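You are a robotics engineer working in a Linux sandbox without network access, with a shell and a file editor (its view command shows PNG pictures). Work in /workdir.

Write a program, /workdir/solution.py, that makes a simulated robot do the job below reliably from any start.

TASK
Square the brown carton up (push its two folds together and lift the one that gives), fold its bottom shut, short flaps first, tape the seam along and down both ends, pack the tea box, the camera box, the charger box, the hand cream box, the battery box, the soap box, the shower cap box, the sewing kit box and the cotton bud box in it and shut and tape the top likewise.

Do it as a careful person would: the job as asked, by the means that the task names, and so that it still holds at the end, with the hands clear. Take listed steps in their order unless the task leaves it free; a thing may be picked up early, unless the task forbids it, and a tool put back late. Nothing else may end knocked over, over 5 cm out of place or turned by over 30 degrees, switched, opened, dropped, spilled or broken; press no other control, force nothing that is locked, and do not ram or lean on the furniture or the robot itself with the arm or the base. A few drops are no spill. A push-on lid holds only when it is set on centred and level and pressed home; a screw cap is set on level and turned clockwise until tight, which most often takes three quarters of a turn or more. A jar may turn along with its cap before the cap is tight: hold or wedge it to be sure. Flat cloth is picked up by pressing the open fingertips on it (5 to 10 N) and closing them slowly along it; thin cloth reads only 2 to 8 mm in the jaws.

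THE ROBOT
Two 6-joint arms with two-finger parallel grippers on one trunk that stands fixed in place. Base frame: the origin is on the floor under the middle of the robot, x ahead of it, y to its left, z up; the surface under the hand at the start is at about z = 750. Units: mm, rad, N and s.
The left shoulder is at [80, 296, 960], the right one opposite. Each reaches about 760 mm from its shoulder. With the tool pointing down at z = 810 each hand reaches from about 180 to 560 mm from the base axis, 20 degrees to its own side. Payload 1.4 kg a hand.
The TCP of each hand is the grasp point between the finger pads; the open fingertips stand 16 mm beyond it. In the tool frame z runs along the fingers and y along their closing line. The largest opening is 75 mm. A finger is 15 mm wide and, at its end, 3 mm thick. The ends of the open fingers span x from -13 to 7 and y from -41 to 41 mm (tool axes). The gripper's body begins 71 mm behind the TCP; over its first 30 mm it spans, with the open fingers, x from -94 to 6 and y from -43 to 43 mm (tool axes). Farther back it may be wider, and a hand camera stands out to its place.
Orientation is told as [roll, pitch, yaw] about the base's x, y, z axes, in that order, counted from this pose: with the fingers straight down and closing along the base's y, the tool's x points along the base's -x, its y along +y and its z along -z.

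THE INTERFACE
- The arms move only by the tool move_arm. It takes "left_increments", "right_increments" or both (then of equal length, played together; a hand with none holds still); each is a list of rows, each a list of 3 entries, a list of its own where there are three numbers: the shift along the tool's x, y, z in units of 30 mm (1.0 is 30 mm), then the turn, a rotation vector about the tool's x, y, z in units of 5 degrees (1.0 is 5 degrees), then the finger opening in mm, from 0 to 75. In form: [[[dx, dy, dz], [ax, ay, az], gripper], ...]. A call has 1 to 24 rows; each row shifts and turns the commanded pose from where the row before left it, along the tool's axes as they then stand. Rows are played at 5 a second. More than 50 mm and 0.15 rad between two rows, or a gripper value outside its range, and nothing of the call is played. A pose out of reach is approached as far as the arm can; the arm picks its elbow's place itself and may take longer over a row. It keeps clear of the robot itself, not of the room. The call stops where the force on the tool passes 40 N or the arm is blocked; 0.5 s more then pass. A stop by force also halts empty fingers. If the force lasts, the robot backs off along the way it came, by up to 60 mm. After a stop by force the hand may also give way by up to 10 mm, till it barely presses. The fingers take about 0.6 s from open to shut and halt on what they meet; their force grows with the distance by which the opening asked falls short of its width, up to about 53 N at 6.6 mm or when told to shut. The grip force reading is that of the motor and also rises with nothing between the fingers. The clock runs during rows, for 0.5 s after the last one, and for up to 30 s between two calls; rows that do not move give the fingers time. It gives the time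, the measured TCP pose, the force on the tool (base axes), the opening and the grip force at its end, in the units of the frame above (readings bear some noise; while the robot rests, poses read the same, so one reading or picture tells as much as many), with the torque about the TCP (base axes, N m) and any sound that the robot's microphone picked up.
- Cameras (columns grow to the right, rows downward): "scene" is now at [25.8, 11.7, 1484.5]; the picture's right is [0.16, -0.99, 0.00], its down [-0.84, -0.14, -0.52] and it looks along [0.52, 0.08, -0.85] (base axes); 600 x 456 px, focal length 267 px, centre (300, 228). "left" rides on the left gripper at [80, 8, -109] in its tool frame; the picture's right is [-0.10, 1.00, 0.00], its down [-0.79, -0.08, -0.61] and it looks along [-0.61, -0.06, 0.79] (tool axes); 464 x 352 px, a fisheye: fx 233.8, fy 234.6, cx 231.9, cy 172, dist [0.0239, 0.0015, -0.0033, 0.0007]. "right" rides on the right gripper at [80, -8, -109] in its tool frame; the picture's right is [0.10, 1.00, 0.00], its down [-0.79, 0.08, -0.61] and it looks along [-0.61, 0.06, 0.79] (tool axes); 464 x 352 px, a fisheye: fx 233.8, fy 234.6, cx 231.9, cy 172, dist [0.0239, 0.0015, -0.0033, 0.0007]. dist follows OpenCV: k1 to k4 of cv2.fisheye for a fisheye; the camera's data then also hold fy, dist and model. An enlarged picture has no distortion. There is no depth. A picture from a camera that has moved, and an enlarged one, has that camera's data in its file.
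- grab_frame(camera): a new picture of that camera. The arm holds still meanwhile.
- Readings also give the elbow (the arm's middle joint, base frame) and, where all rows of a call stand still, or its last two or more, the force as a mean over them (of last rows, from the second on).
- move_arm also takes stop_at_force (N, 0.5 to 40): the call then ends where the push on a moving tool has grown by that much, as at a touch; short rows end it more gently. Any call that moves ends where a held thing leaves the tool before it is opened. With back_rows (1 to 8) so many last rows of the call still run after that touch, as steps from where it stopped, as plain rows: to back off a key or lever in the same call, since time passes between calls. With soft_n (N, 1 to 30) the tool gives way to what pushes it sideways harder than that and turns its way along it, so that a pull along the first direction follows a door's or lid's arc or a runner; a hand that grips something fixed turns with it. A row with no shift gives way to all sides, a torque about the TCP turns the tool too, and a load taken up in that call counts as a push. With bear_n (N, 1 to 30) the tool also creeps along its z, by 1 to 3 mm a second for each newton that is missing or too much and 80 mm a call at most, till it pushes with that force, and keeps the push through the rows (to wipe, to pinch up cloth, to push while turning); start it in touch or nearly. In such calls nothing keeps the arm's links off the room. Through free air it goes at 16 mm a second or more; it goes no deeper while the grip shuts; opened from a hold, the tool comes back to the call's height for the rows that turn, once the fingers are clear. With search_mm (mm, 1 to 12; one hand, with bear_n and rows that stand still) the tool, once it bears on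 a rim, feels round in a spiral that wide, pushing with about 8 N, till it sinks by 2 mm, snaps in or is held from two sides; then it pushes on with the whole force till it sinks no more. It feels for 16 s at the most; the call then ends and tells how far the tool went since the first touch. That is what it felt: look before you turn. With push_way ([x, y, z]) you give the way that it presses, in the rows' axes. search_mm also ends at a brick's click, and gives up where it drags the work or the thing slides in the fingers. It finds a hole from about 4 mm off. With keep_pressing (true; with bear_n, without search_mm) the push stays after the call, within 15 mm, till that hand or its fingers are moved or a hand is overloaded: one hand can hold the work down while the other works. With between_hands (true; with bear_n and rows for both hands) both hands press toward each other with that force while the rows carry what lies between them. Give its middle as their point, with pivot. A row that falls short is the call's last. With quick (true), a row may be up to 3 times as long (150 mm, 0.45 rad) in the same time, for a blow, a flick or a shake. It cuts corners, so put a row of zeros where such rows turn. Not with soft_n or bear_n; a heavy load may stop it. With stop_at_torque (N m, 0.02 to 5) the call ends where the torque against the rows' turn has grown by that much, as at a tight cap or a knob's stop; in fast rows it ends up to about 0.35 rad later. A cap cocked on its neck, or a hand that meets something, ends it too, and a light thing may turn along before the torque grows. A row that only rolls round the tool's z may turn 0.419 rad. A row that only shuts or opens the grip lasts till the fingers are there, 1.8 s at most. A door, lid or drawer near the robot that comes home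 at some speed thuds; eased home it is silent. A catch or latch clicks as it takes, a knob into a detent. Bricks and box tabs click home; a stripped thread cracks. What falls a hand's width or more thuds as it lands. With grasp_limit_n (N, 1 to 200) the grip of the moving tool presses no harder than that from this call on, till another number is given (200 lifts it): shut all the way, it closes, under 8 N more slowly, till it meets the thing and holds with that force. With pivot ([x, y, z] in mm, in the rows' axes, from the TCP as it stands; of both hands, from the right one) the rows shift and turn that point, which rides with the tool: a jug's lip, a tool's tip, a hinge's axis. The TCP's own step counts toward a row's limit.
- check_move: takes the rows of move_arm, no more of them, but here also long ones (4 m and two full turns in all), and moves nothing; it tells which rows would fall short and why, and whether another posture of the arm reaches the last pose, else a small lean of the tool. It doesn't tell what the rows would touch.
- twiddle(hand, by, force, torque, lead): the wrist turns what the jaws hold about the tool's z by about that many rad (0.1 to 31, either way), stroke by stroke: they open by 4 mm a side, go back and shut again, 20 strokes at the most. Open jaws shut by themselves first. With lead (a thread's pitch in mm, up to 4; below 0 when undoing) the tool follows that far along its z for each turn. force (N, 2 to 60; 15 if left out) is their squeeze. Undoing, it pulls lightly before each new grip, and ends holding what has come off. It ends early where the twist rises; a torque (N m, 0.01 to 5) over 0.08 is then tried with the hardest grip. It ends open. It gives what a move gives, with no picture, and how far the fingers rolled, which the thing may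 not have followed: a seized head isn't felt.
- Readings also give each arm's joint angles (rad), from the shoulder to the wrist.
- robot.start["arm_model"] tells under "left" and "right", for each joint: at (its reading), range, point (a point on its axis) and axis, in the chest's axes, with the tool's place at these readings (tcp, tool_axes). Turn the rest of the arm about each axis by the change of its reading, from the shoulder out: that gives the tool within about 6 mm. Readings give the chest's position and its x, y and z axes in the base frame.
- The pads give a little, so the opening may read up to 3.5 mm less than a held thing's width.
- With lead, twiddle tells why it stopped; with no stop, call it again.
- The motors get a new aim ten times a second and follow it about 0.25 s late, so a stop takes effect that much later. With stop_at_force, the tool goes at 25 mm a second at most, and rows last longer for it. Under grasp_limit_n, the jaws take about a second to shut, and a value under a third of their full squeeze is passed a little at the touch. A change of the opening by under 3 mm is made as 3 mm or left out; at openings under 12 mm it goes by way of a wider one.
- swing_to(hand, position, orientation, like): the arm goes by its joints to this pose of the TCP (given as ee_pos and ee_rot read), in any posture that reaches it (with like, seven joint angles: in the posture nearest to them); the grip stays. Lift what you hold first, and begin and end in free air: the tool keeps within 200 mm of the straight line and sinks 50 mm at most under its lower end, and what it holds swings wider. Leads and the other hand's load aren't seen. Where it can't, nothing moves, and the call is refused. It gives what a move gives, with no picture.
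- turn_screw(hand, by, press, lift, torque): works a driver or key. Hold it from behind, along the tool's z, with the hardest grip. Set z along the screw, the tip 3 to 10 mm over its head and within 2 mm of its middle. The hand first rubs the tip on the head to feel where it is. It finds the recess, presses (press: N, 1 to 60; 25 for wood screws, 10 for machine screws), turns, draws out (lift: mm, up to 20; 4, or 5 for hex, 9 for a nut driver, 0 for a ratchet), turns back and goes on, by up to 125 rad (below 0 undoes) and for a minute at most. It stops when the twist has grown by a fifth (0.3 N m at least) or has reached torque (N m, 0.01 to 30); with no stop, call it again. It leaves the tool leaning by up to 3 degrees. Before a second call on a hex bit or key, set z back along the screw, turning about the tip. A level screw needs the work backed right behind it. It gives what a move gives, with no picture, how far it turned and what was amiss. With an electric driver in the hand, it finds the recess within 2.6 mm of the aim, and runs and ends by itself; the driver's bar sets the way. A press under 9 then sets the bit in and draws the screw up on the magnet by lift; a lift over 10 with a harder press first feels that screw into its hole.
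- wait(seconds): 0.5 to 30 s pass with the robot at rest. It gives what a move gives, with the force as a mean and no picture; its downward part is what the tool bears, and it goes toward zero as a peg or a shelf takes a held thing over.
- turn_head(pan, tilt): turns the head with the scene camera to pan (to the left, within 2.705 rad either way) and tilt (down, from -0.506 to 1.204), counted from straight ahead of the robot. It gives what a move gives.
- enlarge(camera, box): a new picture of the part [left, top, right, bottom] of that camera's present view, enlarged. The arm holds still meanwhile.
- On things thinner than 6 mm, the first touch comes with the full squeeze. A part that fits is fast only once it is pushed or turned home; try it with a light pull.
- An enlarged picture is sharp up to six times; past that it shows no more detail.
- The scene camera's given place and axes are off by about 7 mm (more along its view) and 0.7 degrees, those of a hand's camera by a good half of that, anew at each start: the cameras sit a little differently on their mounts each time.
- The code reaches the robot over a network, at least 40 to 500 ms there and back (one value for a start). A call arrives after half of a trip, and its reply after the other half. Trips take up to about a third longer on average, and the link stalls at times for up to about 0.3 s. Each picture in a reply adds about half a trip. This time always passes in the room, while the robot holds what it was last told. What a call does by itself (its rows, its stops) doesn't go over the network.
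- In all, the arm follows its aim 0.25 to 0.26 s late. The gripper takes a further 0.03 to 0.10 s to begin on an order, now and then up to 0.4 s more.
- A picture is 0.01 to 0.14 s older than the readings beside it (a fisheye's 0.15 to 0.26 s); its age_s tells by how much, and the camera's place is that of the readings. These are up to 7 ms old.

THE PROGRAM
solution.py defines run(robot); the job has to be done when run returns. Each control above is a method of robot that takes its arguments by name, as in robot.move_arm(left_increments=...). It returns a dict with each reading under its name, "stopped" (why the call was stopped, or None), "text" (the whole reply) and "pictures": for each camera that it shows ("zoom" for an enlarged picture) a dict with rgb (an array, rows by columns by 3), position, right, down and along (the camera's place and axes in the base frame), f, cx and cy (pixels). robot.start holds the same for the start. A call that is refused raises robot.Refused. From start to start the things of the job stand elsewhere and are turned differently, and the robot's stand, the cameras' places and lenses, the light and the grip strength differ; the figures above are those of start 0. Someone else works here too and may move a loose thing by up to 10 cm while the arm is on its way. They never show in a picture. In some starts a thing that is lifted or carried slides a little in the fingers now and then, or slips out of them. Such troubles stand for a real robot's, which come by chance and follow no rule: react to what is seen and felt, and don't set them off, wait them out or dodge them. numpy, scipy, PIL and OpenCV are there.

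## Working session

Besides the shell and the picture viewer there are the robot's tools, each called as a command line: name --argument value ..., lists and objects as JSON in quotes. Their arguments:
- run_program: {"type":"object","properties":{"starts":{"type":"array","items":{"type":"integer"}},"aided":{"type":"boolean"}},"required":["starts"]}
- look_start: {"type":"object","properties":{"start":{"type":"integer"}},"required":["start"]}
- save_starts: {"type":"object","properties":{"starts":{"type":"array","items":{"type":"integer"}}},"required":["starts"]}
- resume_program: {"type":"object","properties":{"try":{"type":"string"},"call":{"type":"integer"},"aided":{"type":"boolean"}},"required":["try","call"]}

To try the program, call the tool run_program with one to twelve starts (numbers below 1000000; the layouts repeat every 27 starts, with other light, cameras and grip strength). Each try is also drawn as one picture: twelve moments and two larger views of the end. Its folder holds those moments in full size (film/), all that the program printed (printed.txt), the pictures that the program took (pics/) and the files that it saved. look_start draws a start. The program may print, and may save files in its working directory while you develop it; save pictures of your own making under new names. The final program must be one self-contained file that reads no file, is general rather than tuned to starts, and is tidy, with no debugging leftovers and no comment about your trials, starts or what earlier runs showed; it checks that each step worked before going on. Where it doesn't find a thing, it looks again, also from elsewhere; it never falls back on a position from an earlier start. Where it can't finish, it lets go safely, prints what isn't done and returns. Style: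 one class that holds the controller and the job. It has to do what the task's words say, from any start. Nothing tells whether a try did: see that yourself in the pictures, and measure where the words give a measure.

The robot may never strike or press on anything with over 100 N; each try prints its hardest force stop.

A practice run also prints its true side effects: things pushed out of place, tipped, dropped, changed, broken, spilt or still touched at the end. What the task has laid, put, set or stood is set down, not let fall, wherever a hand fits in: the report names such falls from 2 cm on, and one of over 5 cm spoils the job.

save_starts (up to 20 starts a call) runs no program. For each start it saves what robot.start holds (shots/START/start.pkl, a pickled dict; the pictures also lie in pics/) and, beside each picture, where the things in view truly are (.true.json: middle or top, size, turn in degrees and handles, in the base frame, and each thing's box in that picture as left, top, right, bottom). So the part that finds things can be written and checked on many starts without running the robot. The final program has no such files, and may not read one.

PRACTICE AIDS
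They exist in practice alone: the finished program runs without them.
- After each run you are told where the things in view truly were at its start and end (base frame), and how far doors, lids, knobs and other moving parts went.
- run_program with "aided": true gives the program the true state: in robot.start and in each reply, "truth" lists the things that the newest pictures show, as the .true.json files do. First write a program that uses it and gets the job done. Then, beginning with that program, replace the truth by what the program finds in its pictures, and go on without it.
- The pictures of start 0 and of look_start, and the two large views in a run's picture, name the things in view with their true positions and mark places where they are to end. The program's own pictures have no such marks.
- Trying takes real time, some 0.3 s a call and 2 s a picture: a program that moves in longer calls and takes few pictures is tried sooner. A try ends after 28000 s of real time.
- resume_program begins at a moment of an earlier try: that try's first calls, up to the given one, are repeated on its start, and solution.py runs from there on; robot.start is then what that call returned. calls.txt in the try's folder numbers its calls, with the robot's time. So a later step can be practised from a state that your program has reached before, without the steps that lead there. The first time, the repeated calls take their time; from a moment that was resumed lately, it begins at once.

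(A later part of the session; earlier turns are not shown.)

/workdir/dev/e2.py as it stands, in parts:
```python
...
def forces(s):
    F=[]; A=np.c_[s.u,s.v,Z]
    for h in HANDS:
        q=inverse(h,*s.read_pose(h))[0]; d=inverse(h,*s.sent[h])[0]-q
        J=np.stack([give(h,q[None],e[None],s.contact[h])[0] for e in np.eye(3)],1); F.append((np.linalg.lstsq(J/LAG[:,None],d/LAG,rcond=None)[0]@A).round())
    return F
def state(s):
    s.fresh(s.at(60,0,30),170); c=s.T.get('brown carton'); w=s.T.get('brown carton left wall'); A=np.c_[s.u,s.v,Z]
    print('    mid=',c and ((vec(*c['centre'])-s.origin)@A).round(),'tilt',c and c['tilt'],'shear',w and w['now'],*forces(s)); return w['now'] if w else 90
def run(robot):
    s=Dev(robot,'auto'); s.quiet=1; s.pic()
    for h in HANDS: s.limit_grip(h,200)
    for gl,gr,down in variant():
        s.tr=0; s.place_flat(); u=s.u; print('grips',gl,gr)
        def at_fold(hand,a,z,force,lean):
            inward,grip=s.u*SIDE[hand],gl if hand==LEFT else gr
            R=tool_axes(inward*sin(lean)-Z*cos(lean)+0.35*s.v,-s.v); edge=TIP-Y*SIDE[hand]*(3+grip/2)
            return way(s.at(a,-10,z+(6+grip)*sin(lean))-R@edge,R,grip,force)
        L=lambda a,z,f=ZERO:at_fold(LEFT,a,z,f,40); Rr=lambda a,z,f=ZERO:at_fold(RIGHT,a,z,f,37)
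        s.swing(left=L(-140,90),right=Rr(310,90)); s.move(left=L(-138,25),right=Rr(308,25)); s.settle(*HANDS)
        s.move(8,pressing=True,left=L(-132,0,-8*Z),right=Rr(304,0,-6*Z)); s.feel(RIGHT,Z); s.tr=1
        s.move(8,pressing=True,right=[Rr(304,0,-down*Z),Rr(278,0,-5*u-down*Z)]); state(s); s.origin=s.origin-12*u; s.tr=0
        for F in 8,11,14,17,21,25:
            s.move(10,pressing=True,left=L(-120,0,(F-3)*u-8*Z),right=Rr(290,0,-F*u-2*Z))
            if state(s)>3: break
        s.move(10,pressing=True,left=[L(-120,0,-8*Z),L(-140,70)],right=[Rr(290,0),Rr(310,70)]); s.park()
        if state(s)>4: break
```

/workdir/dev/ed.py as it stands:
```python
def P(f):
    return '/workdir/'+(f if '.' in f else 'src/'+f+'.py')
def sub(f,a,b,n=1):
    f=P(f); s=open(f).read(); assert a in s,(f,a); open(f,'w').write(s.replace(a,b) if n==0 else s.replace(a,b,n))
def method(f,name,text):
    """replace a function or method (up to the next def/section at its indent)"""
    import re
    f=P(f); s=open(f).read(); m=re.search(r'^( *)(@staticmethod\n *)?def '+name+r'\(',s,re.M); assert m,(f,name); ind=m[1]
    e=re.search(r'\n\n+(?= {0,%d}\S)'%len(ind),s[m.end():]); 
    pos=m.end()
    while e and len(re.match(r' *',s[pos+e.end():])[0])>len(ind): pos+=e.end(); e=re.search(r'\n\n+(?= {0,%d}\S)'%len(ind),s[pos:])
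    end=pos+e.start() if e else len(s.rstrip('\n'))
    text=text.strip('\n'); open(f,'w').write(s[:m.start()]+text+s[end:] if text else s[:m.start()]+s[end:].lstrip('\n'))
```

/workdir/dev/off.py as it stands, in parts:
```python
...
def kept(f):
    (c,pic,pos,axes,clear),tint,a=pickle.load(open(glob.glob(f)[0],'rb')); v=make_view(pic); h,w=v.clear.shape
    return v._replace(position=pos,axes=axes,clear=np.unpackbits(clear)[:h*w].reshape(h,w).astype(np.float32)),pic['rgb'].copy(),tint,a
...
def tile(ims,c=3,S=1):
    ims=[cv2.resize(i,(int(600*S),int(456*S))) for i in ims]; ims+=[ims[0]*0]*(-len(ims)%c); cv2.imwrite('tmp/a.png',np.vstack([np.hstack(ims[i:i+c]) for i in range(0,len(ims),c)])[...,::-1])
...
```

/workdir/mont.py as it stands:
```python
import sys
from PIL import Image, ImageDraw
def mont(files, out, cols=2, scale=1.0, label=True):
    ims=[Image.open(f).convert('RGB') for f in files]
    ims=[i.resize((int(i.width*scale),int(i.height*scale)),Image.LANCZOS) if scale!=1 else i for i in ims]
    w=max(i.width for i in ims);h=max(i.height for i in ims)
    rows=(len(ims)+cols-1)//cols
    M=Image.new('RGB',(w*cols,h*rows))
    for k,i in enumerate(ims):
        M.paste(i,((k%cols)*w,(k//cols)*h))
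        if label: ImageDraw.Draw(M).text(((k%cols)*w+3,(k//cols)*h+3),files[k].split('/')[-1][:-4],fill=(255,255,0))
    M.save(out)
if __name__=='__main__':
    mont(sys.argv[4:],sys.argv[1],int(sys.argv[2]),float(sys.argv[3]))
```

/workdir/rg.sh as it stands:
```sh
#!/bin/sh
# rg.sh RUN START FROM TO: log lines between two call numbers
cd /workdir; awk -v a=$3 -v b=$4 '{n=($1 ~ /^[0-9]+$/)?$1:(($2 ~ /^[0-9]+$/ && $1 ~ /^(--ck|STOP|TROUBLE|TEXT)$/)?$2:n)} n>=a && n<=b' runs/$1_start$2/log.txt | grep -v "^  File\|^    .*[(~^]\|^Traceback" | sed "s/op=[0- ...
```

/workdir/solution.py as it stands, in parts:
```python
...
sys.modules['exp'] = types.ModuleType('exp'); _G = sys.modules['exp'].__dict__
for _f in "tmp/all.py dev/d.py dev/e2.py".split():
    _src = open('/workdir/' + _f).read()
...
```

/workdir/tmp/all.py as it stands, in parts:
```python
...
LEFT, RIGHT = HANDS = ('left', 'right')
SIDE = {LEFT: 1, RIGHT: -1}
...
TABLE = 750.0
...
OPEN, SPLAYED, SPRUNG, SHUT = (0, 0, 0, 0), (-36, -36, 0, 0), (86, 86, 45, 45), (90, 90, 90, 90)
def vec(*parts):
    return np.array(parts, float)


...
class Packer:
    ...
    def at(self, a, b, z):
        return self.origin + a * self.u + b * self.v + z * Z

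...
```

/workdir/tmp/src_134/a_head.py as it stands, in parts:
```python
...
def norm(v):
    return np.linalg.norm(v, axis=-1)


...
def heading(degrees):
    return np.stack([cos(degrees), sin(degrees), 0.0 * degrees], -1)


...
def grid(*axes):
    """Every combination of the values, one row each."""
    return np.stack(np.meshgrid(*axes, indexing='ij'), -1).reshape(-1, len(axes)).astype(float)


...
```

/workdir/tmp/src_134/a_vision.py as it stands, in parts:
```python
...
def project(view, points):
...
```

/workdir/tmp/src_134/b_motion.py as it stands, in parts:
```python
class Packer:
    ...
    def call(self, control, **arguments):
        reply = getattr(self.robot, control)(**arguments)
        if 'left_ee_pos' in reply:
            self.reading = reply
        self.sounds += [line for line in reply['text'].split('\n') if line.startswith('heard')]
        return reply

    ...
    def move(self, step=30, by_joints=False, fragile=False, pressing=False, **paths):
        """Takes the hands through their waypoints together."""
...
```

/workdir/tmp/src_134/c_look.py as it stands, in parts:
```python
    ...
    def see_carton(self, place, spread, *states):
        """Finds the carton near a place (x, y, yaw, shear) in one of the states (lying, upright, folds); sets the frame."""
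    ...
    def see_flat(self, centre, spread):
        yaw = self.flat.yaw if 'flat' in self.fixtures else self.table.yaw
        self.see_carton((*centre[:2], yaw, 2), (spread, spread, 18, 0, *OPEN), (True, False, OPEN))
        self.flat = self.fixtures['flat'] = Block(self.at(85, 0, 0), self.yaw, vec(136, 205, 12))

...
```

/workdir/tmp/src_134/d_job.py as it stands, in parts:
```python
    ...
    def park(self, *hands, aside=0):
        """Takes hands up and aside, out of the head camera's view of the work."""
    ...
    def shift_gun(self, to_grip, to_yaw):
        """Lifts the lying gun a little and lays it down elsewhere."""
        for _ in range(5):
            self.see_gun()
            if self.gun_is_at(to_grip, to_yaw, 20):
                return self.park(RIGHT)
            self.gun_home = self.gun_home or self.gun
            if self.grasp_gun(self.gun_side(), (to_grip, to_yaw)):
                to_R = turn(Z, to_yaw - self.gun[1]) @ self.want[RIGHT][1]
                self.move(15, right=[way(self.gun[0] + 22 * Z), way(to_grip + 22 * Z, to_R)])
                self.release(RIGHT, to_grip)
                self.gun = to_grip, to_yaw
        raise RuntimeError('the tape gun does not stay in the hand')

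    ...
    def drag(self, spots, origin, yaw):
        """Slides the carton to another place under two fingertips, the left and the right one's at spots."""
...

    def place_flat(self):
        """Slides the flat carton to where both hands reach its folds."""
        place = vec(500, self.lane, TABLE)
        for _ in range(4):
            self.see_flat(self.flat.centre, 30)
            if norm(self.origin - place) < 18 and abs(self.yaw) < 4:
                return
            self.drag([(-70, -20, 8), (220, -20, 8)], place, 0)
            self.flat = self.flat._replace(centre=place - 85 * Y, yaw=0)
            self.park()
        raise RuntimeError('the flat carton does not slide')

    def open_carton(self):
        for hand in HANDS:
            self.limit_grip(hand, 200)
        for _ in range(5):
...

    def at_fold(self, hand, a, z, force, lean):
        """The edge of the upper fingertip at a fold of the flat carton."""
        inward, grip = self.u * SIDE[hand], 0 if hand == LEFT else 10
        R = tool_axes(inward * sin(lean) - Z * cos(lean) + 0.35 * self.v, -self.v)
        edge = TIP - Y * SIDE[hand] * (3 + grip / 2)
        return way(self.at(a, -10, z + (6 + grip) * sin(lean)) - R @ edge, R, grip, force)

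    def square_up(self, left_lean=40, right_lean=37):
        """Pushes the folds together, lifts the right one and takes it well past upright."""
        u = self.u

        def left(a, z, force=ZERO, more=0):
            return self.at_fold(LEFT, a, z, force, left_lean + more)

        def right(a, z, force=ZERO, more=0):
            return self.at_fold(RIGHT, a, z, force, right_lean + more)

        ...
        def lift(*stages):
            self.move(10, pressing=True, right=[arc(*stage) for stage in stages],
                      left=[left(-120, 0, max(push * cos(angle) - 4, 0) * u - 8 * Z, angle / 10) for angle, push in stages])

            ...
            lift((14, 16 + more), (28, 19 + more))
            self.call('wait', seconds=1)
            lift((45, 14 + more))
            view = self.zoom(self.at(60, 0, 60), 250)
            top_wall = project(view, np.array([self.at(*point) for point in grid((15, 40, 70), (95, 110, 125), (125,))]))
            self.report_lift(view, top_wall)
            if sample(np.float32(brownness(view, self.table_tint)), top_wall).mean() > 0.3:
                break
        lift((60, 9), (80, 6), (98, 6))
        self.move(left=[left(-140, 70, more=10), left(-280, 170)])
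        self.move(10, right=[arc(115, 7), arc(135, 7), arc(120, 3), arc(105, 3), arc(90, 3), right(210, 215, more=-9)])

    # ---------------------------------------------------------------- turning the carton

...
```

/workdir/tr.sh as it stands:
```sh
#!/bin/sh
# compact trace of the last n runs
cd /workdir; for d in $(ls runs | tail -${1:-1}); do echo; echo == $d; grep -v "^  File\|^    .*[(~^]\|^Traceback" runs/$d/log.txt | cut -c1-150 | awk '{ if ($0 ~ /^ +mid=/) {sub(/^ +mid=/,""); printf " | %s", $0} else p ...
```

```bash
cd /workdir && ./tr.sh | sed 's/\. / /g; s/\.\]/]/g' | cut -c1-610
```

```text
== 137_start1014

variant [(0,6,2),(0,3,2),(0,10,2)]
132 carton 418 -98 0 2 L q=0.82 err=[-2 -3] -0.4 sh1
138 carton 475 -148 -3 2 L q=0.84 err=[-3 -4] -0.2 sh1
143 carton 494 -159 0 2 L q=0.84 err=[-3 -4] -0.2 sh1
grips 0 6
150 run R 280,-17,1 e-3,-7,-2 F8,0,3 o6 | None tilt None shear 2.0 [ 6 4 -14] [-6 1 -4] | None tilt None shear 2.0 [ 11 4 -15] [-8 1 -3] | None tilt None shear 2.0 [ 14 4 -15] [-10 1 -2] | None tilt None shear 2.0 [ 17 4 -15] [-13 0 -2] | None tilt None shear 2.0 [ 20 4 -15] [-15 -0 -1] | None tilt None shear 2.0 [ 24 4 -15] [-19 -0 -1] | None tilt None shear 2.0 [ 27 3 -14] [-22 -1 -0] | None tilt None shear None [-1 -0 1] [-0 -0 -0]
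```

```bash
cd /workdir && python3 - <<'E'
import sys; sys.path.insert(0,'dev')
from ed import *
sub('dev/e2.py',"c=s.T.get('brown carton'); w=s.T.get('brown carton left wall')","c=s.T.get('brown carton back wall'); w=c and dict(now=180-c['now'])")
sub('dev/e2.py',"'tilt',c and c['tilt'],","")
sub('dev/e2.py',"            if state(s)>3: break","""            if F==8:
                for h in HANDS: s.call('enlarge',camera=h,box=[172,150,292,241])
            if state(s)>3: break""")
sub('dev/e2.py',"for F in 8,11,14,17,21,25","for F in 8,14,19,25")
E
printf '[(0,6,2),(0,0,2),(6,10,2),(6,0,2)]\n' > tmp/queue
```

```text
(no output)
```

resume_program --try "135_start1014" --call 128 --aided true

```text
start 1014: the program ran to its end; ended at 379 s after 104 calls; force stops 0; side effects: none; picture: runs/138_start1014/film.png
truly, at the start (base frame, mm): brown carton middle [420.0, -10.0, 752.0], turned -90.0 degrees; tea box middle [327.0, 301.0, 773.0], turned -72.0 degrees; brown carton inside top [375.0, -10.0, 838.0], turned -90.0 degrees; camera box middle [403.0, 324.0, 772.0], turned -98.0 degrees; charger box middle [562.0, 194.0, 767.0], turned 129.0 degrees; hand cream box middle [585.0, 312.0, 768.0], turned -150.0 degrees; battery box middle [656.0, 132.0, 764.0], turned 98.0 degrees; soap box middle [320.0, 180.0, 762.0], turned -93.0 degrees; shower cap box middle [397.0, 166.0, 762.0], turned 23.0 degrees; sewing kit box middle [488.0, 339.0, 760.0], turned -134.0 degrees; cotton bud box middle [652.0, -198.0, 761.0], turned -147.0 degrees; brown carton back bottom flap middle [326.0, -180.0, 762.0], turned to 0.0 degrees (shut 90.0, open 0.0); brown carton front bottom flap middle [326.0, -10.0, 752.0], turned to 0.0 degrees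 (shut 90.0, open 0.0); brown carton left bottom flap middle [330.0, 25.0, 759.0], turned to 0.0 degrees (shut 90.0, open 0.0); brown carton back wall middle [420.0, -180.0, 762.0], turned to 178.0 degrees (shut 90.0, open 0.0); brown carton left wall middle [420.0, 25.0, 759.0], turned to 2.0 degrees (shut 90.0, open 0.0)
truly, at the end (base frame, mm): tea box middle [327.0, 301.0, 773.0], turned -72.0 degrees; brown carton inside top [463.0, -43.0, 838.0], turned -90.0 degrees; camera box middle [403.0, 324.0, 772.0], turned -98.0 degrees; charger box middle [562.0, 194.0, 767.0], turned 129.0 degrees; hand cream box middle [585.0, 312.0, 768.0], turned -150.0 degrees; battery box middle [457.0, 447.0, 764.0], turned 95.0 degrees; soap box middle [365.0, 462.0, 762.0], turned 28.0 degrees; shower cap box middle [539.0, 481.0, 762.0], turned 21.0 degrees; sewing kit box middle [488.0, 339.0, 760.0], turned -134.0 degrees; cotton bud box middle [569.0, 401.0, 761.0], turned 176.0 degrees; brown carton back bottom flap middle [414.0, -213.0, 762.0], turned to 0.0 degrees (shut 90.0, open 0.0); brown carton back wall middle [507.0, -213.0, 762.0], turned to 178.0 degrees (shut 90.0, open 0.0); blue tape gun middle [455.0, -537.0, 779.0], turned 28.0 degrees; brown carton back top flap middle [601.0, -213.0, 762.0], turned to 0.0 degrees (shut 90.0, open 0.0); brown carton front bottom flap middle [414.0, -43.0, 752.0], turned to 0.0 degrees (shut 90.0, open 0.0); brown carton left bottom flap middle [418.0, -8.0, 759.0], turned to 0.0 degrees (shut 90.0, open 0.0)
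truly, parts that move: brown carton back bottom flap turns from 90 (shut) to 0 (open) degrees: 0 at the start, 0 to 0 on the way, 0 at the end; brown carton front bottom flap turns from 90 (shut) to 0 (open) degrees: 0 at the start, 0 to 0 on the way, 0 at the end; brown carton left bottom flap turns from 90 (shut) to 0 (open) degrees: 0 at the start, 0 to 0 on the way, 0 at the end; brown carton back wall turns from 90 (shut) to 0 (open) degrees: 178 at the start, 178 to 178 on the way, 178 at the end; brown carton left wall turns from 90 (shut) to 0 (open) degrees: 2 at the start, 2 to 2.1 on the way, 2 at the end; brown carton back top flap turns from 90 (shut) to 0 (open) degrees: 0 at the start, 0 to 0 on the way, 0 at the end; brown carton left top flap turns from 90 (shut) to 0 (open) degrees: 0.2 at the start, 0.2 to 0.2 on the way, 0.2 at the end; brown carton right wall turns from 90 (shut) to 0 (open) degrees: 2 at the start, 2 to 2 on the way, 2 at the end
```

```bash
cd /workdir && ./tr.sh | sed 's/\. / /g; s/\.\]/]/g' | cut -c1-610; ls runs/138*/pics | grep png | tr '\n' ' '
```

```text
== 138_start1014

variant [(0,6,2),(0,0,2),(6,10,2),(6,0,2)]
132 carton 418 -98 0 2 L q=0.82 err=[-2 -3] -0.4 sh1
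138 carton 487 -157 -3 2 L q=0.85 err=[-3 -4] 0.0 sh1
grips 0 6
144 run R 281,-14,5 e-2,-4,1 F9,3,2 o6 | [143 2 12] shear 2.0 [ 6 4 -14] [-6 1 -4] | [154 -2 12] shear 2.0 [ 11 4 -15] [-8 1 -3] | [154 -2 12] shear 2.0 [ 17 4 -15] [-13 0 -3] | [154 -2 12] shear 2.0 [ 21 4 -15] [-17 -0 -2] | [155 -2 12] shear 2.0 [ 27 3 -15] [-22 -1 -1] | [155 0 12] shear 2.0 [-0 -0 2] [ 0 -0 0]
159 carton 480 -134 0 2 L q=0.83 err=[-3 -4] -0.1 sh1
164 carton 501 -160 0 2 L q=0.85 err=[-4 -4] -0.1 sh1
grips 0 0
168 run R 275,-18,-2 e-5,-8,-4 F8,5,0 o0 | [141 4 10] shear 2.0 [ 6 3 -13] [-5 1 -3] | [153 4 10] shear 2.0 [ 11 3 -14] [-7 1 -3] | [153 4 10] shear 2.0 [ 16 4 -14] [-13 0 -2] | [153 4 10] shear 2.0 [ 21 4 -14] [-17 0 -1] | [153 4 10] shear 2.0 [ 27 4 -14] [-22 -0 -1] | [153 5 12] shear 2.0 [-0 -1 3] [ 0 -0 0]
183 carton 504 -135 -1 2 L q=0.84 err=[-3 -4] -0.2 sh1
188 carton 501 -158 0 2 L q=0.84 err=[-4 -4] -0.0 sh1
grips 6 10
193 run R 284,-14,6 e-1,-4,1 F9,3,2 o10 | [144 4 12] shear 2.0 [ 6 4 -14] [-6 2 -5] | [156 4 12] shear 2.0 [ 11 4 -14] [-9 2 -4] | [156 4 12] shear 2.0 [ 16 4 -14] [-14 1 -3] | [156 4 12] shear 2.0 [ 21 4 -14] [-18 -0 -2] | [156 4 12] shear 2.0 [ 27 4 -14] [-23 -1 -2] | [156 6 12] shear 2.0 [-1 0 -1] [ 0 -1 1]
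208 carton 503 -136 0 2 L q=0.84 err=[-4 -4] -0.0 sh1
213 carton 503 -155 0 2 L q=0.85 err=[-4 -4] -0.1 sh1
grips 6 0
218 run R 276,-10,3 e-5,0,1 F7,3,0 o0 | [142 6 12] shear 2.0 [ 6 4 -13] [-5 1 -3] | [154 6 12] shear 2.0 [ 11 4 -14] [-7 1 -3] | [154 5 12] shear 2.0 [ 16 4 -14] [-13 0 -2] | [154 6 12] shear 2.0 [ 21 4 -14] [-17 -0 -2] | [154 6 12] shear 2.0 [ 27 4 -14] [-22 -1 -1] | [155 5 12] shear 2.0 [-1 -0 1] [ 0 -0 -0]
159_scene.png 162_zoom.png 169_zoom.png 177_zoom.png 179_zoom.png 180_zoom.png 181_zoom.png 183_zoom.png 185_zoom.png 187_zoom.png 191_zoom.png 192_zoom.png 198_zoom.png 203_zoom.png 205_zoom.png 206_zoom.png 207_zoom.png 209_zoom.png 211_zoom.png 214_zoom.png 217_zoom.png 218_zoom.png 224_zoom.png 230_zoom.png 232_zoom.png 233_zoom.png 234_zoom.png 237_zoom.png 239_zoom.png 241_zoom.png 244_zoom.png 245_zoom.png 251_zoom.png 257_zoom.png 259_zoom.png 260_zoom.png 261_zoom.png 263_zoom.png 266_zoom.png 268_zoom.png 271_zoom.png 
```

```bash
cd /workdir/runs/138*/pics && python3 /workdir/mont.py /workdir/tmp/a.png 4 0.6 180_zoom.png 181_zoom.png 206_zoom.png 207_zoom.png 233_zoom.png 234_zoom.png 260_zoom.png 261_zoom.png
```

```text
(no output)
```

View /workdir/tmp/a.png

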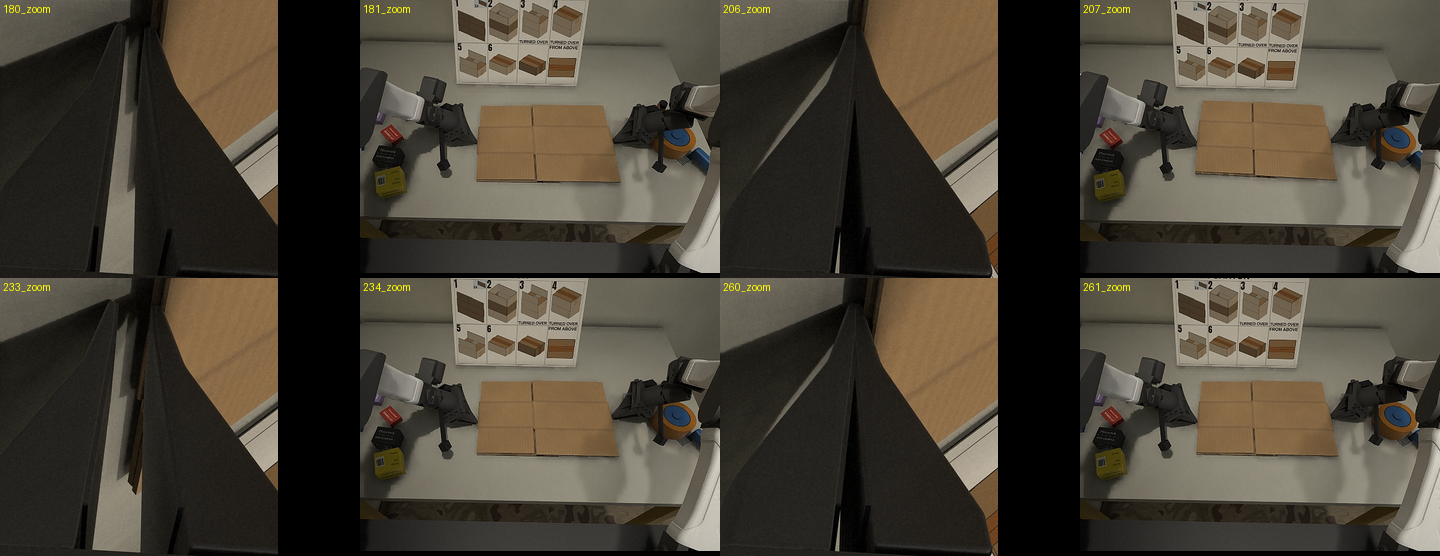

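```bash
cd /workdir && python3 - <<'E'
import sys; sys.path.insert(0,'dev')
from ed import *
sub('dev/e2.py',"""            if F==8:
                for h in HANDS: s.call('enlarge',camera=h,box=[172,150,292,241])
""","")
sub('dev/e2.py',"        for F in 8,14,19,25:\n","        s.move(10,pressing=True,left=L(-120,0,3*u-8*Z),right=Rr(290,0,-6*u-2*Z))\n        for F in 7,10,13,16,20,25:\n")
sub('dev/e2.py',"right=Rr(290,0,-F*u-2*Z))","right=Rr(289,22,-F*u))")
sub('dev/e2.py',"right=[Rr(290,0),Rr(310,70)]","right=[Rr(290,0,-3*u),Rr(290,0),Rr(310,70)]")
E
printf '[(0,6,2),(0,0,2),(6,10,2),(6,0,2)]\n[(0,0,2),(6,0,2)]\n[(0,10,2),(6,10,2)]\n' > tmp/queue
```

```text
(no output)
```

resume_program --try "135_start1014" --call 128 --aided true

```text
start 1014: the program ran to its end; ended at 407 s after 118 calls; force stops 1, the hardest at 40 N; side effects: none; picture: runs/139_start1014/film.png
truly, at the start (base frame, mm): brown carton middle [420.0, -10.0, 752.0], turned -90.0 degrees; tea box middle [327.0, 301.0, 773.0], turned -72.0 degrees; brown carton inside top [375.0, -10.0, 838.0], turned -90.0 degrees; camera box middle [403.0, 324.0, 772.0], turned -98.0 degrees; charger box middle [562.0, 194.0, 767.0], turned 129.0 degrees; hand cream box middle [585.0, 312.0, 768.0], turned -150.0 degrees; battery box middle [656.0, 132.0, 764.0], turned 98.0 degrees; soap box middle [320.0, 180.0, 762.0], turned -93.0 degrees; shower cap box middle [397.0, 166.0, 762.0], turned 23.0 degrees; sewing kit box middle [488.0, 339.0, 760.0], turned -134.0 degrees; cotton bud box middle [652.0, -198.0, 761.0], turned -147.0 degrees; brown carton back bottom flap middle [326.0, -180.0, 762.0], turned to 0.0 degrees (shut 90.0, open 0.0); brown carton front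 bottom flap middle [326.0, -10.0, 752.0], turned to 0.0 degrees (shut 90.0, open 0.0); brown carton left bottom flap middle [330.0, 25.0, 759.0], turned to 0.0 degrees (shut 90.0, open 0.0); brown carton back wall middle [420.0, -180.0, 762.0], turned to 178.0 degrees (shut 90.0, open 0.0); brown carton left wall middle [420.0, 25.0, 759.0], turned to 2.0 degrees (shut 90.0, open 0.0)
truly, at the end (base frame, mm): tea box middle [327.0, 301.0, 773.0], turned -72.0 degrees; brown carton inside top [455.0, -49.0, 838.0], turned -88.0 degrees; camera box middle [403.0, 324.0, 772.0], turned -98.0 degrees; charger box middle [562.0, 194.0, 767.0], turned 129.0 degrees; hand cream box middle [585.0, 312.0, 768.0], turned -150.0 degrees; battery box middle [457.0, 447.0, 764.0], turned 95.0 degrees; soap box middle [365.0, 462.0, 762.0], turned 28.0 degrees; shower cap box middle [539.0, 481.0, 762.0], turned 21.0 degrees; sewing kit box middle [488.0, 339.0, 760.0], turned -134.0 degrees; cotton bud box middle [569.0, 401.0, 761.0], turned 176.0 degrees; brown carton back bottom flap middle [412.0, -221.0, 762.0], turned to 0.1 degrees (shut 90.0, open 0.0); brown carton back wall middle [506.0, -217.0, 762.0], turned to 178.0 degrees (shut 90.0, open 0.0); blue tape gun middle [458.0, -543.0, 779.0], turned 25.0 degrees; brown carton back top flap middle [600.0, -214.0, 761.0], turned to 0.1 degrees (shut 90.0, open 0.0); brown carton front bottom flap middle [406.0, -51.0, 752.0], turned to 0.2 degrees (shut 90.0, open 0.0); brown carton left bottom flap middle [409.0, -16.0, 759.0], turned to 0.0 degrees (shut 90.0, open 0.0)
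truly, parts that move: brown carton back bottom flap turns from 90 (shut) to 0 (open) degrees: 0 at the start, 0 to 0.1 on the way, 0.1 at the end; brown carton front bottom flap turns from 90 (shut) to 0 (open) degrees: 0 at the start, 0 to 0.2 on the way, 0.2 at the end; brown carton left bottom flap turns from 90 (shut) to 0 (open) degrees: 0 at the start, 0 to 0.1 on the way, 0 at the end; brown carton back wall turns from 90 (shut) to 0 (open) degrees: 178 at the start, 172.4 to 178 on the way, 178 at the end; brown carton left wall turns from 90 (shut) to 0 (open) degrees: 2 at the start, 2 to 7.6 on the way, 2 at the end; brown carton back top flap turns from 90 (shut) to 0 (open) degrees: 0 at the start, 0 to 0.1 on the way, 0.1 at the end; brown carton left top flap turns from 90 (shut) to 0 (open) degrees: 0.2 at the start, -0 to 0.2 on the way, 0.1 at the end; brown carton right bottom flap turns from 90 (shut) to 0 (open) degrees: 0 at the start, 0 to 0 on the way, -0 at the end
```

```bash
cd /workdir && ./tr.sh | sed 's/\. / /g; s/\.\]/]/g' | cut -c1-610
```

```text
== 139_start1014

variant [(0,6,2),(0,0,2),(6,10,2),(6,0,2)]
132 carton 418 -98 0 2 L q=0.82 err=[-2 -3] -0.4 sh1
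138 carton 473 -150 -3 2 L q=0.83 err=[-3 -4] -0.1 sh1
143 carton 493 -159 -2 2 L q=0.84 err=[-3 -4] -0.3 sh1
grips 0 6
148 run R 277,-16,2 e-6,-6,-2 F8,4,2 o6 | [141 4 10] shear 2.0 [ 5 3 -12] [-6 1 -5] | [153 7 22] shear 2.0 [ 10 4 -14] [-5 -0 0] | [153 7 25] shear 2.0 [ 13 4 -14] [-8 0 -0] | [152 7 26] shear 2.0 [ 15 4 -14] [-11 0 0] | [152 7 26] shear 2.0 [ 18 4 -14] [-13 -0 0] | [152 7 32] shear 7.599999999999994 [ 22 4 -14] [-17 -0 0] | [151 9 12] shear 2.0 [-1 -0 1] [-0 -0 0]
165 carton 501 -133 -2 2 L q=0.82 err=[ 0 -4] -1.9 sh1
170 carton 494 -162 1 2 L q=0.84 err=[-4 -4] -0.1 sh1
grips 0 0
STOP 175 stopped in row 5 (right hand): the force on the tool passed its limit at 40 N (the readings are from after the
176 run R 277,-11,3 e-3,-1,1 F8,2,2 o0 | [141 7 11] shear 2.0 [ 8 4 -16] [-5 1 -4] | [153 7 20] shear 2.0 [ 12 5 -16] [-6 -1 1] | [153 7 22] shear 2.0 [ 15 5 -16] [-9 -1 1] | [153 7 23] shear 2.0 [ 17 5 -16] [-11 -1 1] | [153 7 24] shear 2.0 [ 20 5 -16] [-14 -1 1] | [152 7 24] shear 2.0 [ 24 5 -16] [-17 -1 2] | [152 7 25] shear 2.0 [ 29 4 -16] [-22 -2 2] | [151 5 12] shear 2.0 [ 0 -0 1] [0 0 0]
197 carton 495 -135 1 2 L q=0.84 err=[-3 -4] -0.3 sh1
202 carton 500 -162 0 2 L q=0.84 err=[-4 -4] -0.0 sh1
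grips 6 10
206 run R 280,-16,4 e-4,-6,-1 F8,3,2 o10 | [142 5 11] shear 2.0 [ 7 4 -15] [-5 2 -4] | [153 7 22] shear 2.0 [ 11 4 -15] [-4 -1 1] | [153 6 23] shear 2.0 [ 14 4 -16] [-7 -0 1] | [152 6 25] shear 4.800000000000011 [ 16 4 -16] [-10 -1 1] | [153 8 12] shear 2.0 [-0 -1 3] [-0 -0 -1]
218 carton 507 -137 -1 2 L q=0.83 err=[ 0 -4] -1.9 sh1
223 carton 497 -163 2 2 L q=0.85 err=[-4 -4] -0.0 sh1
grips 6 0
228 run R 274,-14,3 e-6,-4,1 F5,5,0 o0 | [141 5 12] shear 2.0 [ 5 3 -13] [-5 1 -4] | [151 5 24] shear 2.0 [ 10 3 -14] [-6 -1 0] | [150 6 27] shear 2.0 [ 13 4 -15] [-8 0 0] | [150 6 27] shear 2.0 [ 16 4 -15] [-11 -0 0] | [150 6 28] shear 2.0 [ 19 4 -15] [-13 -0 1] | [150 6 29] shear 2.0 [ 23 4 -15] [-17 -1 1] | [150 6 30] shear 2.0 [ 27 4 -15] [-21 -1 1] | [151 7 12] shear 2.0 [-0 -0 2] [ 0 0 -1]
```

```bash
cd /workdir && python3 - <<'E'
import sys; sys.path.insert(0,'dev')
from ed import *
sub('dev/e2.py',"for F in 7,10,13,16,20,25:","for F in 9,11,13,15,17,20,24:")
sub('dev/e2.py',"    print('    mid=',c and ((vec(*c['centre'])-s.origin)@A).round(),'shear',w and w['now'],*forces(s)); return","    print('    mid=',c and round(c['centre'][2]-750),'s%.0f'%(w['now'] if w else -1),'F%d'%-forces(s)[1][0]); return")
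sub('dev/e2.py',"if state(s)>4: break","if state(s)>4: s.drag([(-70,-20,8),(50,-20,8)],s.origin,s.yaw); s.park()")
E
printf '[(6,10,2),(0,10,2),(3,10,2),(9,10,2),(6,13,2),(3,13,2),(6,8,2),(6,16,2),(6,10,2)]\n[(6,10,2),(0,10,2),(3,10,2),(9,10,2),(6,13,2),(3,13,2),(6,8,2),(6,16,2),(6,10,2)]\n' > tmp/queue
```

```text
(no output)
```

resume_program --try "135_start1014" --call 128 --aided true

```text
start 1014: the program ran to its end; ended at 602 s after 248 calls; force stops 2, the hardest at 40 N; side effects: none; picture: runs/140_start1014/film.png
truly, at the start (base frame, mm): brown carton middle [420.0, -10.0, 752.0], turned -90.0 degrees; tea box middle [327.0, 301.0, 773.0], turned -72.0 degrees; brown carton inside top [375.0, -10.0, 838.0], turned -90.0 degrees; camera box middle [403.0, 324.0, 772.0], turned -98.0 degrees; charger box middle [562.0, 194.0, 767.0], turned 129.0 degrees; hand cream box middle [585.0, 312.0, 768.0], turned -150.0 degrees; battery box middle [656.0, 132.0, 764.0], turned 98.0 degrees; soap box middle [320.0, 180.0, 762.0], turned -93.0 degrees; shower cap box middle [397.0, 166.0, 762.0], turned 23.0 degrees; sewing kit box middle [488.0, 339.0, 760.0], turned -134.0 degrees; cotton bud box middle [652.0, -198.0, 761.0], turned -147.0 degrees; brown carton back bottom flap middle [326.0, -180.0, 762.0], turned to 0.0 degrees (shut 90.0, open 0.0); brown carton front bottom flap middle [326.0, -10.0, 752.0], turned to 0.0 degrees (shut 90.0, open 0.0); brown carton left bottom flap middle [330.0, 25.0, 759.0], turned to 0.0 degrees (shut 90.0, open 0.0); brown carton back wall middle [420.0, -180.0, 762.0], turned to 178.0 degrees (shut 90.0, open 0.0); brown carton left wall middle [420.0, 25.0, 759.0], turned to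 2.0 degrees (shut 90.0, open 0.0)
truly, at the end (base frame, mm): tea box middle [327.0, 301.0, 773.0], turned -72.0 degrees; brown carton inside top [464.0, -45.0, 838.0], turned -89.0 degrees; camera box middle [403.0, 324.0, 772.0], turned -98.0 degrees; charger box middle [562.0, 194.0, 767.0], turned 129.0 degrees; hand cream box middle [585.0, 312.0, 768.0], turned -150.0 degrees; battery box middle [457.0, 447.0, 764.0], turned 95.0 degrees; soap box middle [365.0, 462.0, 762.0], turned 28.0 degrees; shower cap box middle [539.0, 481.0, 762.0], turned 21.0 degrees; sewing kit box middle [488.0, 339.0, 760.0], turned -134.0 degrees; cotton bud box middle [569.0, 401.0, 761.0], turned 176.0 degrees; brown carton back bottom flap middle [416.0, -216.0, 762.0], turned to 0.0 degrees (shut 90.0, open 0.0); brown carton back wall middle [510.0, -215.0, 762.0], turned to 178.0 degrees (shut 90.0, open 0.0); blue tape gun middle [456.0, -539.0, 779.0], turned 28.0 degrees; brown carton back top flap middle [604.0, -214.0, 762.0], turned to 0.0 degrees (shut 90.0, open 0.0); brown carton front bottom flap middle [414.0, -46.0, 752.0], turned to 0.0 degrees (shut 90.0, open 0.0); brown carton left bottom flap middle [418.0, -11.0, 759.0], turned to 0.0 degrees (shut 90.0, open 0.0)
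truly, parts that move: brown carton back bottom flap turns from 90 (shut) to 0 (open) degrees: 0 at the start, 0 to 0 on the way, 0 at the end; brown carton front bottom flap turns from 90 (shut) to 0 (open) degrees: 0 at the start, 0 to 0 on the way, 0 at the end; brown carton left bottom flap turns from 90 (shut) to 0 (open) degrees: 0 at the start, 0 to 0 on the way, 0 at the end; brown carton back wall turns from 90 (shut) to 0 (open) degrees: 178 at the start, 167.6 to 178 on the way, 178 at the end; brown carton left wall turns from 90 (shut) to 0 (open) degrees: 2 at the start, 2 to 12.5 on the way, 2 at the end; brown carton back top flap turns from 90 (shut) to 0 (open) degrees: 0 at the start, 0 to 0 on the way, 0 at the end; brown carton left top flap turns from 90 (shut) to 0 (open) degrees: 0.2 at the start, 0.2 to 0.2 on the way, 0.2 at the end; brown carton right bottom flap turns from 90 (shut) to 0 (open) degrees: -0 at the start, -0 to -0 on the way, -0 at the end
```

resume_program --try "135_start1023" --call 91 --aided true

```text
start 1023: the program ran to its end; ended at 413 s after 219 calls; force stops 1, the hardest at 40 N; side effects: post carton right is still touched; post carton back is still touched; picture: runs/141_start1023/film.png
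truly, at the start (base frame, mm): tea box middle [413.0, 332.0, 773.0], turned 5.0 degrees; brown carton inside top [393.0, 41.0, 838.0], turned -93.0 degrees; camera box middle [359.0, 435.0, 772.0], turned 169.0 degrees; charger box middle [443.0, 225.0, 767.0], turned -83.0 degrees; hand cream box middle [557.0, 316.0, 768.0], turned -51.0 degrees; battery box middle [664.0, 123.0, 764.0], turned 40.0 degrees; soap box middle [354.0, 220.0, 762.0], turned -152.0 degrees; shower cap box middle [543.0, 217.0, 762.0], turned -125.0 degrees; sewing kit box middle [630.0, 225.0, 760.0], turned -39.0 degrees; cotton bud box middle [670.0, 32.0, 761.0], turned 120.0 degrees; blue tape gun middle [508.0, -330.0, 779.0], turned 20.0 degrees; brown carton right bottom flap middle [339.0, -161.0, 755.0], turned to -0.0 degrees (shut 90.0, open 0.0); brown carton back bottom flap middle [336.0, -126.0, 762.0], turned to 0.0 degrees (shut 90.0, open 0.0); brown carton left bottom flap middle [350.0, 79.0, 759.0], turned to 0.0 degrees (shut 90.0, open 0.0); brown carton back wall middle [430.0, -130.0, 762.0], turned to 178.0 degrees (shut 90.0, open 0.0); brown carton left wall middle [440.0, 74.0, 759.0], turned to 2.0 degrees (shut 90.0, open 0.0)
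truly, at the end (base frame, mm): tea box middle [413.0, 332.0, 773.0], turned 5.0 degrees; brown carton inside top [298.0, -62.0, 897.0], turned -96.0 degrees; camera box middle [359.0, 435.0, 772.0], turned 169.0 degrees; charger box middle [443.0, 225.0, 767.0], turned -83.0 degrees; hand cream box middle [557.0, 316.0, 768.0], turned -51.0 degrees; battery box middle [497.0, 460.0, 764.0], turned -20.0 degrees; soap box middle [354.0, 220.0, 762.0], turned -152.0 degrees; shower cap box middle [543.0, 217.0, 762.0], turned -125.0 degrees; sewing kit box middle [630.0, 225.0, 760.0], turned -39.0 degrees; cotton bud box middle [417.0, 525.0, 761.0], turned -146.0 degrees; brown carton right wall middle [335.0, -268.0, 983.0], turned to 2.0 degrees (shut 90.0, open 0.0); brown carton right bottom flap middle [246.0, -269.0, 972.0], turned to -0.0 degrees (shut 90.0, open 0.0); brown carton back wall middle [337.0, -238.0, 964.0], turned to 178.0 degrees (shut 90.0, open 0.0); brown carton right top flap middle [424.0, -267.0, 994.0], turned to -0.0 degrees (shut 90.0, open 0.0); brown carton back bottom flap middle [244.0, -239.0, 953.0], turned to 0.0 degrees (shut 90.0, open 0.0); brown carton back top flap middle [430.0, -236.0, 975.0], turned to 0.0 degrees (shut 90.0, open 0.0)
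truly, parts that move: brown carton right bottom flap turns from 90 (shut) to 0 (open) degrees: -0 at the start, -0 to -0 on the way, -0 at the end; brown carton back bottom flap turns from 90 (shut) to 0 (open) degrees: 0 at the start, 0 to 0 on the way, 0 at the end; brown carton left bottom flap turns from 90 (shut) to 0 (open) degrees: 0 at the start, 0 to 0.1 on the way, 0 at the end; brown carton back wall turns from 90 (shut) to 0 (open) degrees: 178 at the start, 169.9 to 178 on the way, 178 at the end; brown carton left wall turns from 90 (shut) to 0 (open) degrees: 2 at the start, 2 to 10.1 on the way, 2 at the end; brown carton front bottom flap turns from 90 (shut) to 0 (open) degrees: 0 at the start, 0 to 0.6 on the way, 0.6 at the end; brown carton back top flap turns from 90 (shut) to 0 (open) degrees: 0 at the start, 0 to 0 on the way, 0 at the end; brown carton left top flap turns from 90 (shut) to 0 (open) degrees: 0 at the start, 0 to 0 on the way, 0 at the end
mp/all.py", line 936, in see_flat
  File "tmp/all.py", line 913, in see_carton
RuntimeError: cannot make out the carton
```

```bash
cd /workdir && ./tr.sh 2 | grep -v carton | sed 's/ run R.* o[0-9]* | / /' | tr '\n' ' ' | sed 's/grips/\ngrips/g; s/==/\n==/g' | cut -c1-260
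```

```text
 
== 140_start1014  variant [(6,10,2),(0,10,2),(3,10,2),(9,10,2),(6,13,2),(3,13,2),(6,8,2),(6,16,2),(6,10,2)] 
grips 6 10 145 12 s2 F6 | 28 s2 F8 | 30 s2 F9 | 30 s2 F11 | 30 s2 F13 | 42 s12 F14 | 12 s2 F0 
grips 0 10 STOP 170 stopped in row 5 (right hand): the force on the tool passed its limit at 40 N (the readings are from after the 171 12 s2 F6 | 26 s2 F8 | 29 s5 F10 | 12 s2 F0 
grips 3 10 193 11 s2 F5 | 24 s2 F8 | 27 s4 F10 | 12 s2 F0 
grips 9 10 212 12 s2 F5 | 25 s2 F8 | 27 s2 F10 | 28 s2 F11 | 28 s2 F13 | 29 s2 F14 | 32 s4 F17 | 12 s2 F0 
grips 6 13 243 12 s2 F5 | 21 s2 F5 | 22 s2 F7 | 22 s2 F9 | 24 s2 F11 | 25 s2 F12 | 26 s2 F15 | 26 s2 F19 | 12 s2 F0 
grips 3 13 274 11 s2 F6 | 19 s2 F7 | 22 s2 F9 | 23 s2 F10 | 25 s2 F12 | 31 s8 F14 | 12 s2 F0 
grips 6 8 301 12 s2 F6 | 22 s2 F9 | 23 s2 F10 | 25 s2 F12 | 25 s2 F13 | 33 s9 F15 | 12 s2 F0 
grips 6 16 STOP 327 stopped in row 5 (right hand): the force on the tool passed its limit at 40 N (the readings are from after the 328 12 s2 F6 | 19 s2 F6 | 20 s2 F7 | 21 s2 F9 | 22 s2 F11 | 23 s2 F13 | 24 s2 F15 | 24 s2 F19 | 12 s2 F0 
grips 6 10 361 12 s2 F6 | 22 s2 F8 | 25 s2 F10 | 25 s2 F11 | 26 s2 F13 | 34 s10 F15 | 12 s2 F0 
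== 141_start1023  variant [(6,10,2),(0,10,2),(3,10,2),(9,10,2),(6,13,2),(3,13,2),(6,8,2),(6,16,2),(6,10,2)] 
grips 6 10 106 12 s2 F6 | 27 s2 F9 | 27 s2 F11 | 27 s2 F12 | 28 s2 F14 | 35 s10 F16 | 12 s2 F0 
grips 0 10 131 11 s2 F6 | 24 s2 F8 | 27 s2 F10 | 27 s2 F12 | 35 s10 F13 | 12 s2 F0 
grips 3 10 157 11 s2 F5 | 28 s2 F8 | 30 s2 F10 | 37 s9 F11 | 12 s2 F0 
grips 9 10 STOP 180 stopped in row 5 (right hand): the force on the tool passed its limit at 40 N (the readings are from after the 181 12 s2 F5 | 24 s2 F8 | 26 s2 F10 | 27 s2 F12 | 27 s2 F13 | 35 s10 F15 | 12 s2 F0 
grips 6 13 208 12 s2 F6 | 18 s2 F6 | 19 s2 F8 | 22 s2 F10 | 22 s2 F11 | 27 s7 F13 | 12 s2 F0 
grips 3 13 236 12 s2 F5 | 20 s2 F5 | 21 s2 F7 | 23 s2 F9 | 28 s7 F11 | 12 s2 F0 
grips 6 8 260 12 s2 F6 | 22 s2 F8 | 23 s2 F10 | 24 s2 F12 | 25 s2 F14 | 31 s8 F15 | 12 s2 F0 
grips 6 16 286 11 s2 F3 | 30 s2 F6 | 31 s2 F8 | 42 s2 F10 | 42 s2 F11 | 43 s2 F13 | 43 s2 F16 | 43 s2 F20 | 214 s2 F-4 
```

```bash
cd /workdir && cat > tmp/p7.py <<'E'
import sys; sys.path.insert(0,'dev')
from ed import *
method('d_job','place_flat','''
    def place_flat(self):
        """Slides the flat carton, in short strokes, to where both hands reach its folds."""
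        for _ in range(7):
            self.see_flat(self.flat.centre, 30)
            shift = vec(500, self.lane, TABLE) - self.origin
            if norm(shift) < 18 and abs(self.yaw) < 4:
                return
            share = 1 / max(1, norm(shift) / 110, abs(self.yaw) / 16)
            place, yaw = self.origin + share * shift, (1 - share) * self.yaw
            self.drag([(-70, -20, 8), (220, -20, 8)], place, yaw)
            self.flat = self.flat._replace(centre=place + 85 * heading(yaw - 90), yaw=yaw)
            self.park()
        raise RuntimeError('the flat carton does not slide')
''')
sub('d_job','''        for _ in range(5):
            self.place_flat()
            self.square_up()
            self.park()
            self.see_carton((*self.at(50, 0, 0)[:2], self.yaw, 50), (20, 30, 5, 30, *OPEN), (True, False, OPEN))
''','''        for grips in ((3, 10), (5, 9), (0, 10), (3, 12)):
            self.place_flat()
            lifted = self.square_up(*grips)
            self.park()
            if lifted:
                self.see_carton((*self.at(50, 0, 0)[:2], self.yaw, 50), (20, 30, 5, 30, *OPEN), (True, False, OPEN))
''')
sub('d_job','''    def at_fold(self, hand, a, z, force, lean):
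        """The edge of the upper fingertip at a fold of the flat carton."""
        inward, grip = self.u * SIDE[hand], 0 if hand == LEFT else 10
''','''    def at_fold(self, hand, a, z, force, lean, grip):
        """The edge of the upper fingertip at a fold of the flat carton; the opening sets its height over the lower one."""
        inward = self.u * SIDE[hand]
''')
sub('d_job','''    def square_up(self, left_lean=40, right_lean=37):
        """Pushes the folds together, lifts the right one and takes it well past upright."""''','''    def square_up(self, left_grip, right_grip):
        """Pushes the folds together, lifts the right one and takes it well past upright. Whether it gave."""''')
sub('d_job','left_lean + more)','40 + more, left_grip)')
sub('d_job','right_lean + more)','37 + more, right_grip)')
sub('d_job','''                break
        lift((60, 9)''','''                break
        else:
            lift((14, 10), (4, 3))
            self.move(10, pressing=True, left=[left(-125, 5), left(-140, 70)], right=[right(305, 10), right(315, 70)])
            return False
        lift((60, 9)''')
sub('d_job','''right(210, 215, more=-9)])
''','''right(210, 215, more=-9)])
        return True
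''')
E
python3 tmp/p7.py; ./rg.sh 135 1031 27 60 200; ./rg.sh 135 1031 98 112 200; cd runs; python3 - <<'E'
import glob,pickle,sys,types
sys.path.insert(0,'/workdir/dev')
E
cd /workdir; grep "lifted" runs/135_*/log.txt | sed 's/runs.135_start//; s/.log.txt//' | tr '\n' ';'; cat tmp/raw.py | head -20; sed -n 32,34p dev/d.py
```

```text
27 carton 529 -196 0 2 L q=0.81 
--ck 27 stock t 38.9
29 gun [467 -480] 7 m=0.81
31 gun [489 -486] 7 m=0.83
STOP 38 stopped in row 3 (right hand): the force on the tool passed its limit at 40 N (the readings are from after the
TROUBLE 38 set_gun_aside:1164 shift_gun:1154 release:1079 move:671 play:744 halt:759
Trouble: stopped in row 3 (right hand): the force on the tool passed its limit at 40 N (the readings are from after the stop)
50 gun [504 -609] -201 m=0.00
52 gun [338 -645] 24 m=0.83
54 gun [347 -645] 22 m=0.83
--ck 55 gun t 76.5
60 sewin l grasp c=0 pitch=75 at=[417 77 760] d=[-2 -3 -1],0 sc=2.3
98 carton 523 -187 0 2 L q=0.75 
101 batte r pull c=19 pitch=52 at=[726 -132 764] d=[5 -2 -2],1 sc=2.2
STOP 106 stopped in row 9 (right hand): the force on the tool passed its limit at 40 N (the readings are from after the
1014:152 lifted 0.00;1014:156 lifted 0.00;1014:160 lifted 0.00;1014:184 lifted 0.00;1014:188 lifted 0.00;1014:192 lifted 0.00;1014:218 lifted 0.97;1016:160 lifted 0.89;1017:266 lifted 0.67;1018:196 lifted 0.87;1019:183 lifted 0.44;1021:205 lifted 0.44;1023:109 lifted 0.59;1028:283 lifted 0.44;1031:270 lifted 0.33;1032:211 lifted 0.46;import sys; sys.path.insert(0,'/workdir/dev')
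from off import *
ims=[kept(f'runs/{sys.argv[1]}*t{a.split(":")[0]}/v_{int(a.split(":")[1]):04d}_*')[1] for a in sys.argv[3:]]
tile(ims,min(len(ims),int(1500/600/float(sys.argv[2]))),float(sys.argv[2]))
    def view_of(s,c,pic):
        v=Packer.view_of(s,c,pic); s.last=(c,pic,v.position,v.axes,np.packbits(v.clear>0)); return v
    def keep(s,kind,*a): pickle.dump((s.last,getattr(s,'table_tint',None),a),open(f'v_{s.n:04d}_{kind}.pkl','wb'))
```

```bash
cd /workdir && sed -n 1,14p dev/off.py | cut -c1-260; cat > tmp/lift.py <<'E'
import sys; sys.path.insert(0,'/workdir/dev')
from off import *
import re
ims=[]
for st,n in (1031,270),(1019,183),(1016,160),(1021,205),(1014,152),(1028,283):
    L=open(f'runs/135_start{st}/log.txt').read().split('\n')
    c=[l for l in L if re.match(r'\d+ carton',l) and int(l.split()[0])<n][-1].split(); x,y,yaw=map(float,c[2:5])
    u,v=heading(yaw-90),heading(yaw); o=vec(x,y,750)-97*u
    k=kept(f'runs/135*t{st}/v_{n:04d}_*'); view,im=k[0],k[1].copy()
    for a,b,z in grid((15,40,70),(95,110,125),(125,)): cv2.circle(im,tuple(int(t) for t in project(view,o+a*u+b*v+z*Z)),2,(255,0,0),-1)
    ims.append(im)
tile(ims,3,0.7)
E
python3 tmp/lift.py
```

```text
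import sys,os,json,glob,pickle,time,types,numpy as np
sys.path.insert(0,'/workdir/dev'); os.chdir('/workdir'); os.system('cat src/*.py > tmp/all.py')
sys.modules['exp']=types.ModuleType('exp'); exec(compile(open('tmp/all.py').read(),'tmp/all.py','exec'),sys.modules['exp'].__dict__)
from exp import *
np.set_printoptions(precision=1,suppress=True,linewidth=200)
def kept(f):
    (c,pic,pos,axes,clear),tint,a=pickle.load(open(glob.glob(f)[0],'rb')); v=make_view(pic); h,w=v.clear.shape
    return v._replace(position=pos,axes=axes,clear=np.unpackbits(clear)[:h*w].reshape(h,w).astype(np.float32)),pic['rgb'].copy(),tint,a
def poly(im,v,l,col): cv2.polylines(im,[(np.clip(project(v,l),-2000,2000)*16).astype(np.int32)],False,col,1,cv2.LINE_AA,4)
def drawbox(im,v,b,col=(0,255,0)):
    for e in EDGES:
        e=e.copy(); k=np.flatnonzero(e[3].round(3)==0)[0]; e[:,k]/=.8; poly(im,v,b.centre+(e*b.half)@turn(Z,-b.yaw),col)
def drawc(im,v,x,st,col=(0,255,0)):
    P=carton_panels(x[None],st)[0]; L=SEGMENTS@P.reshape(48,3)
```

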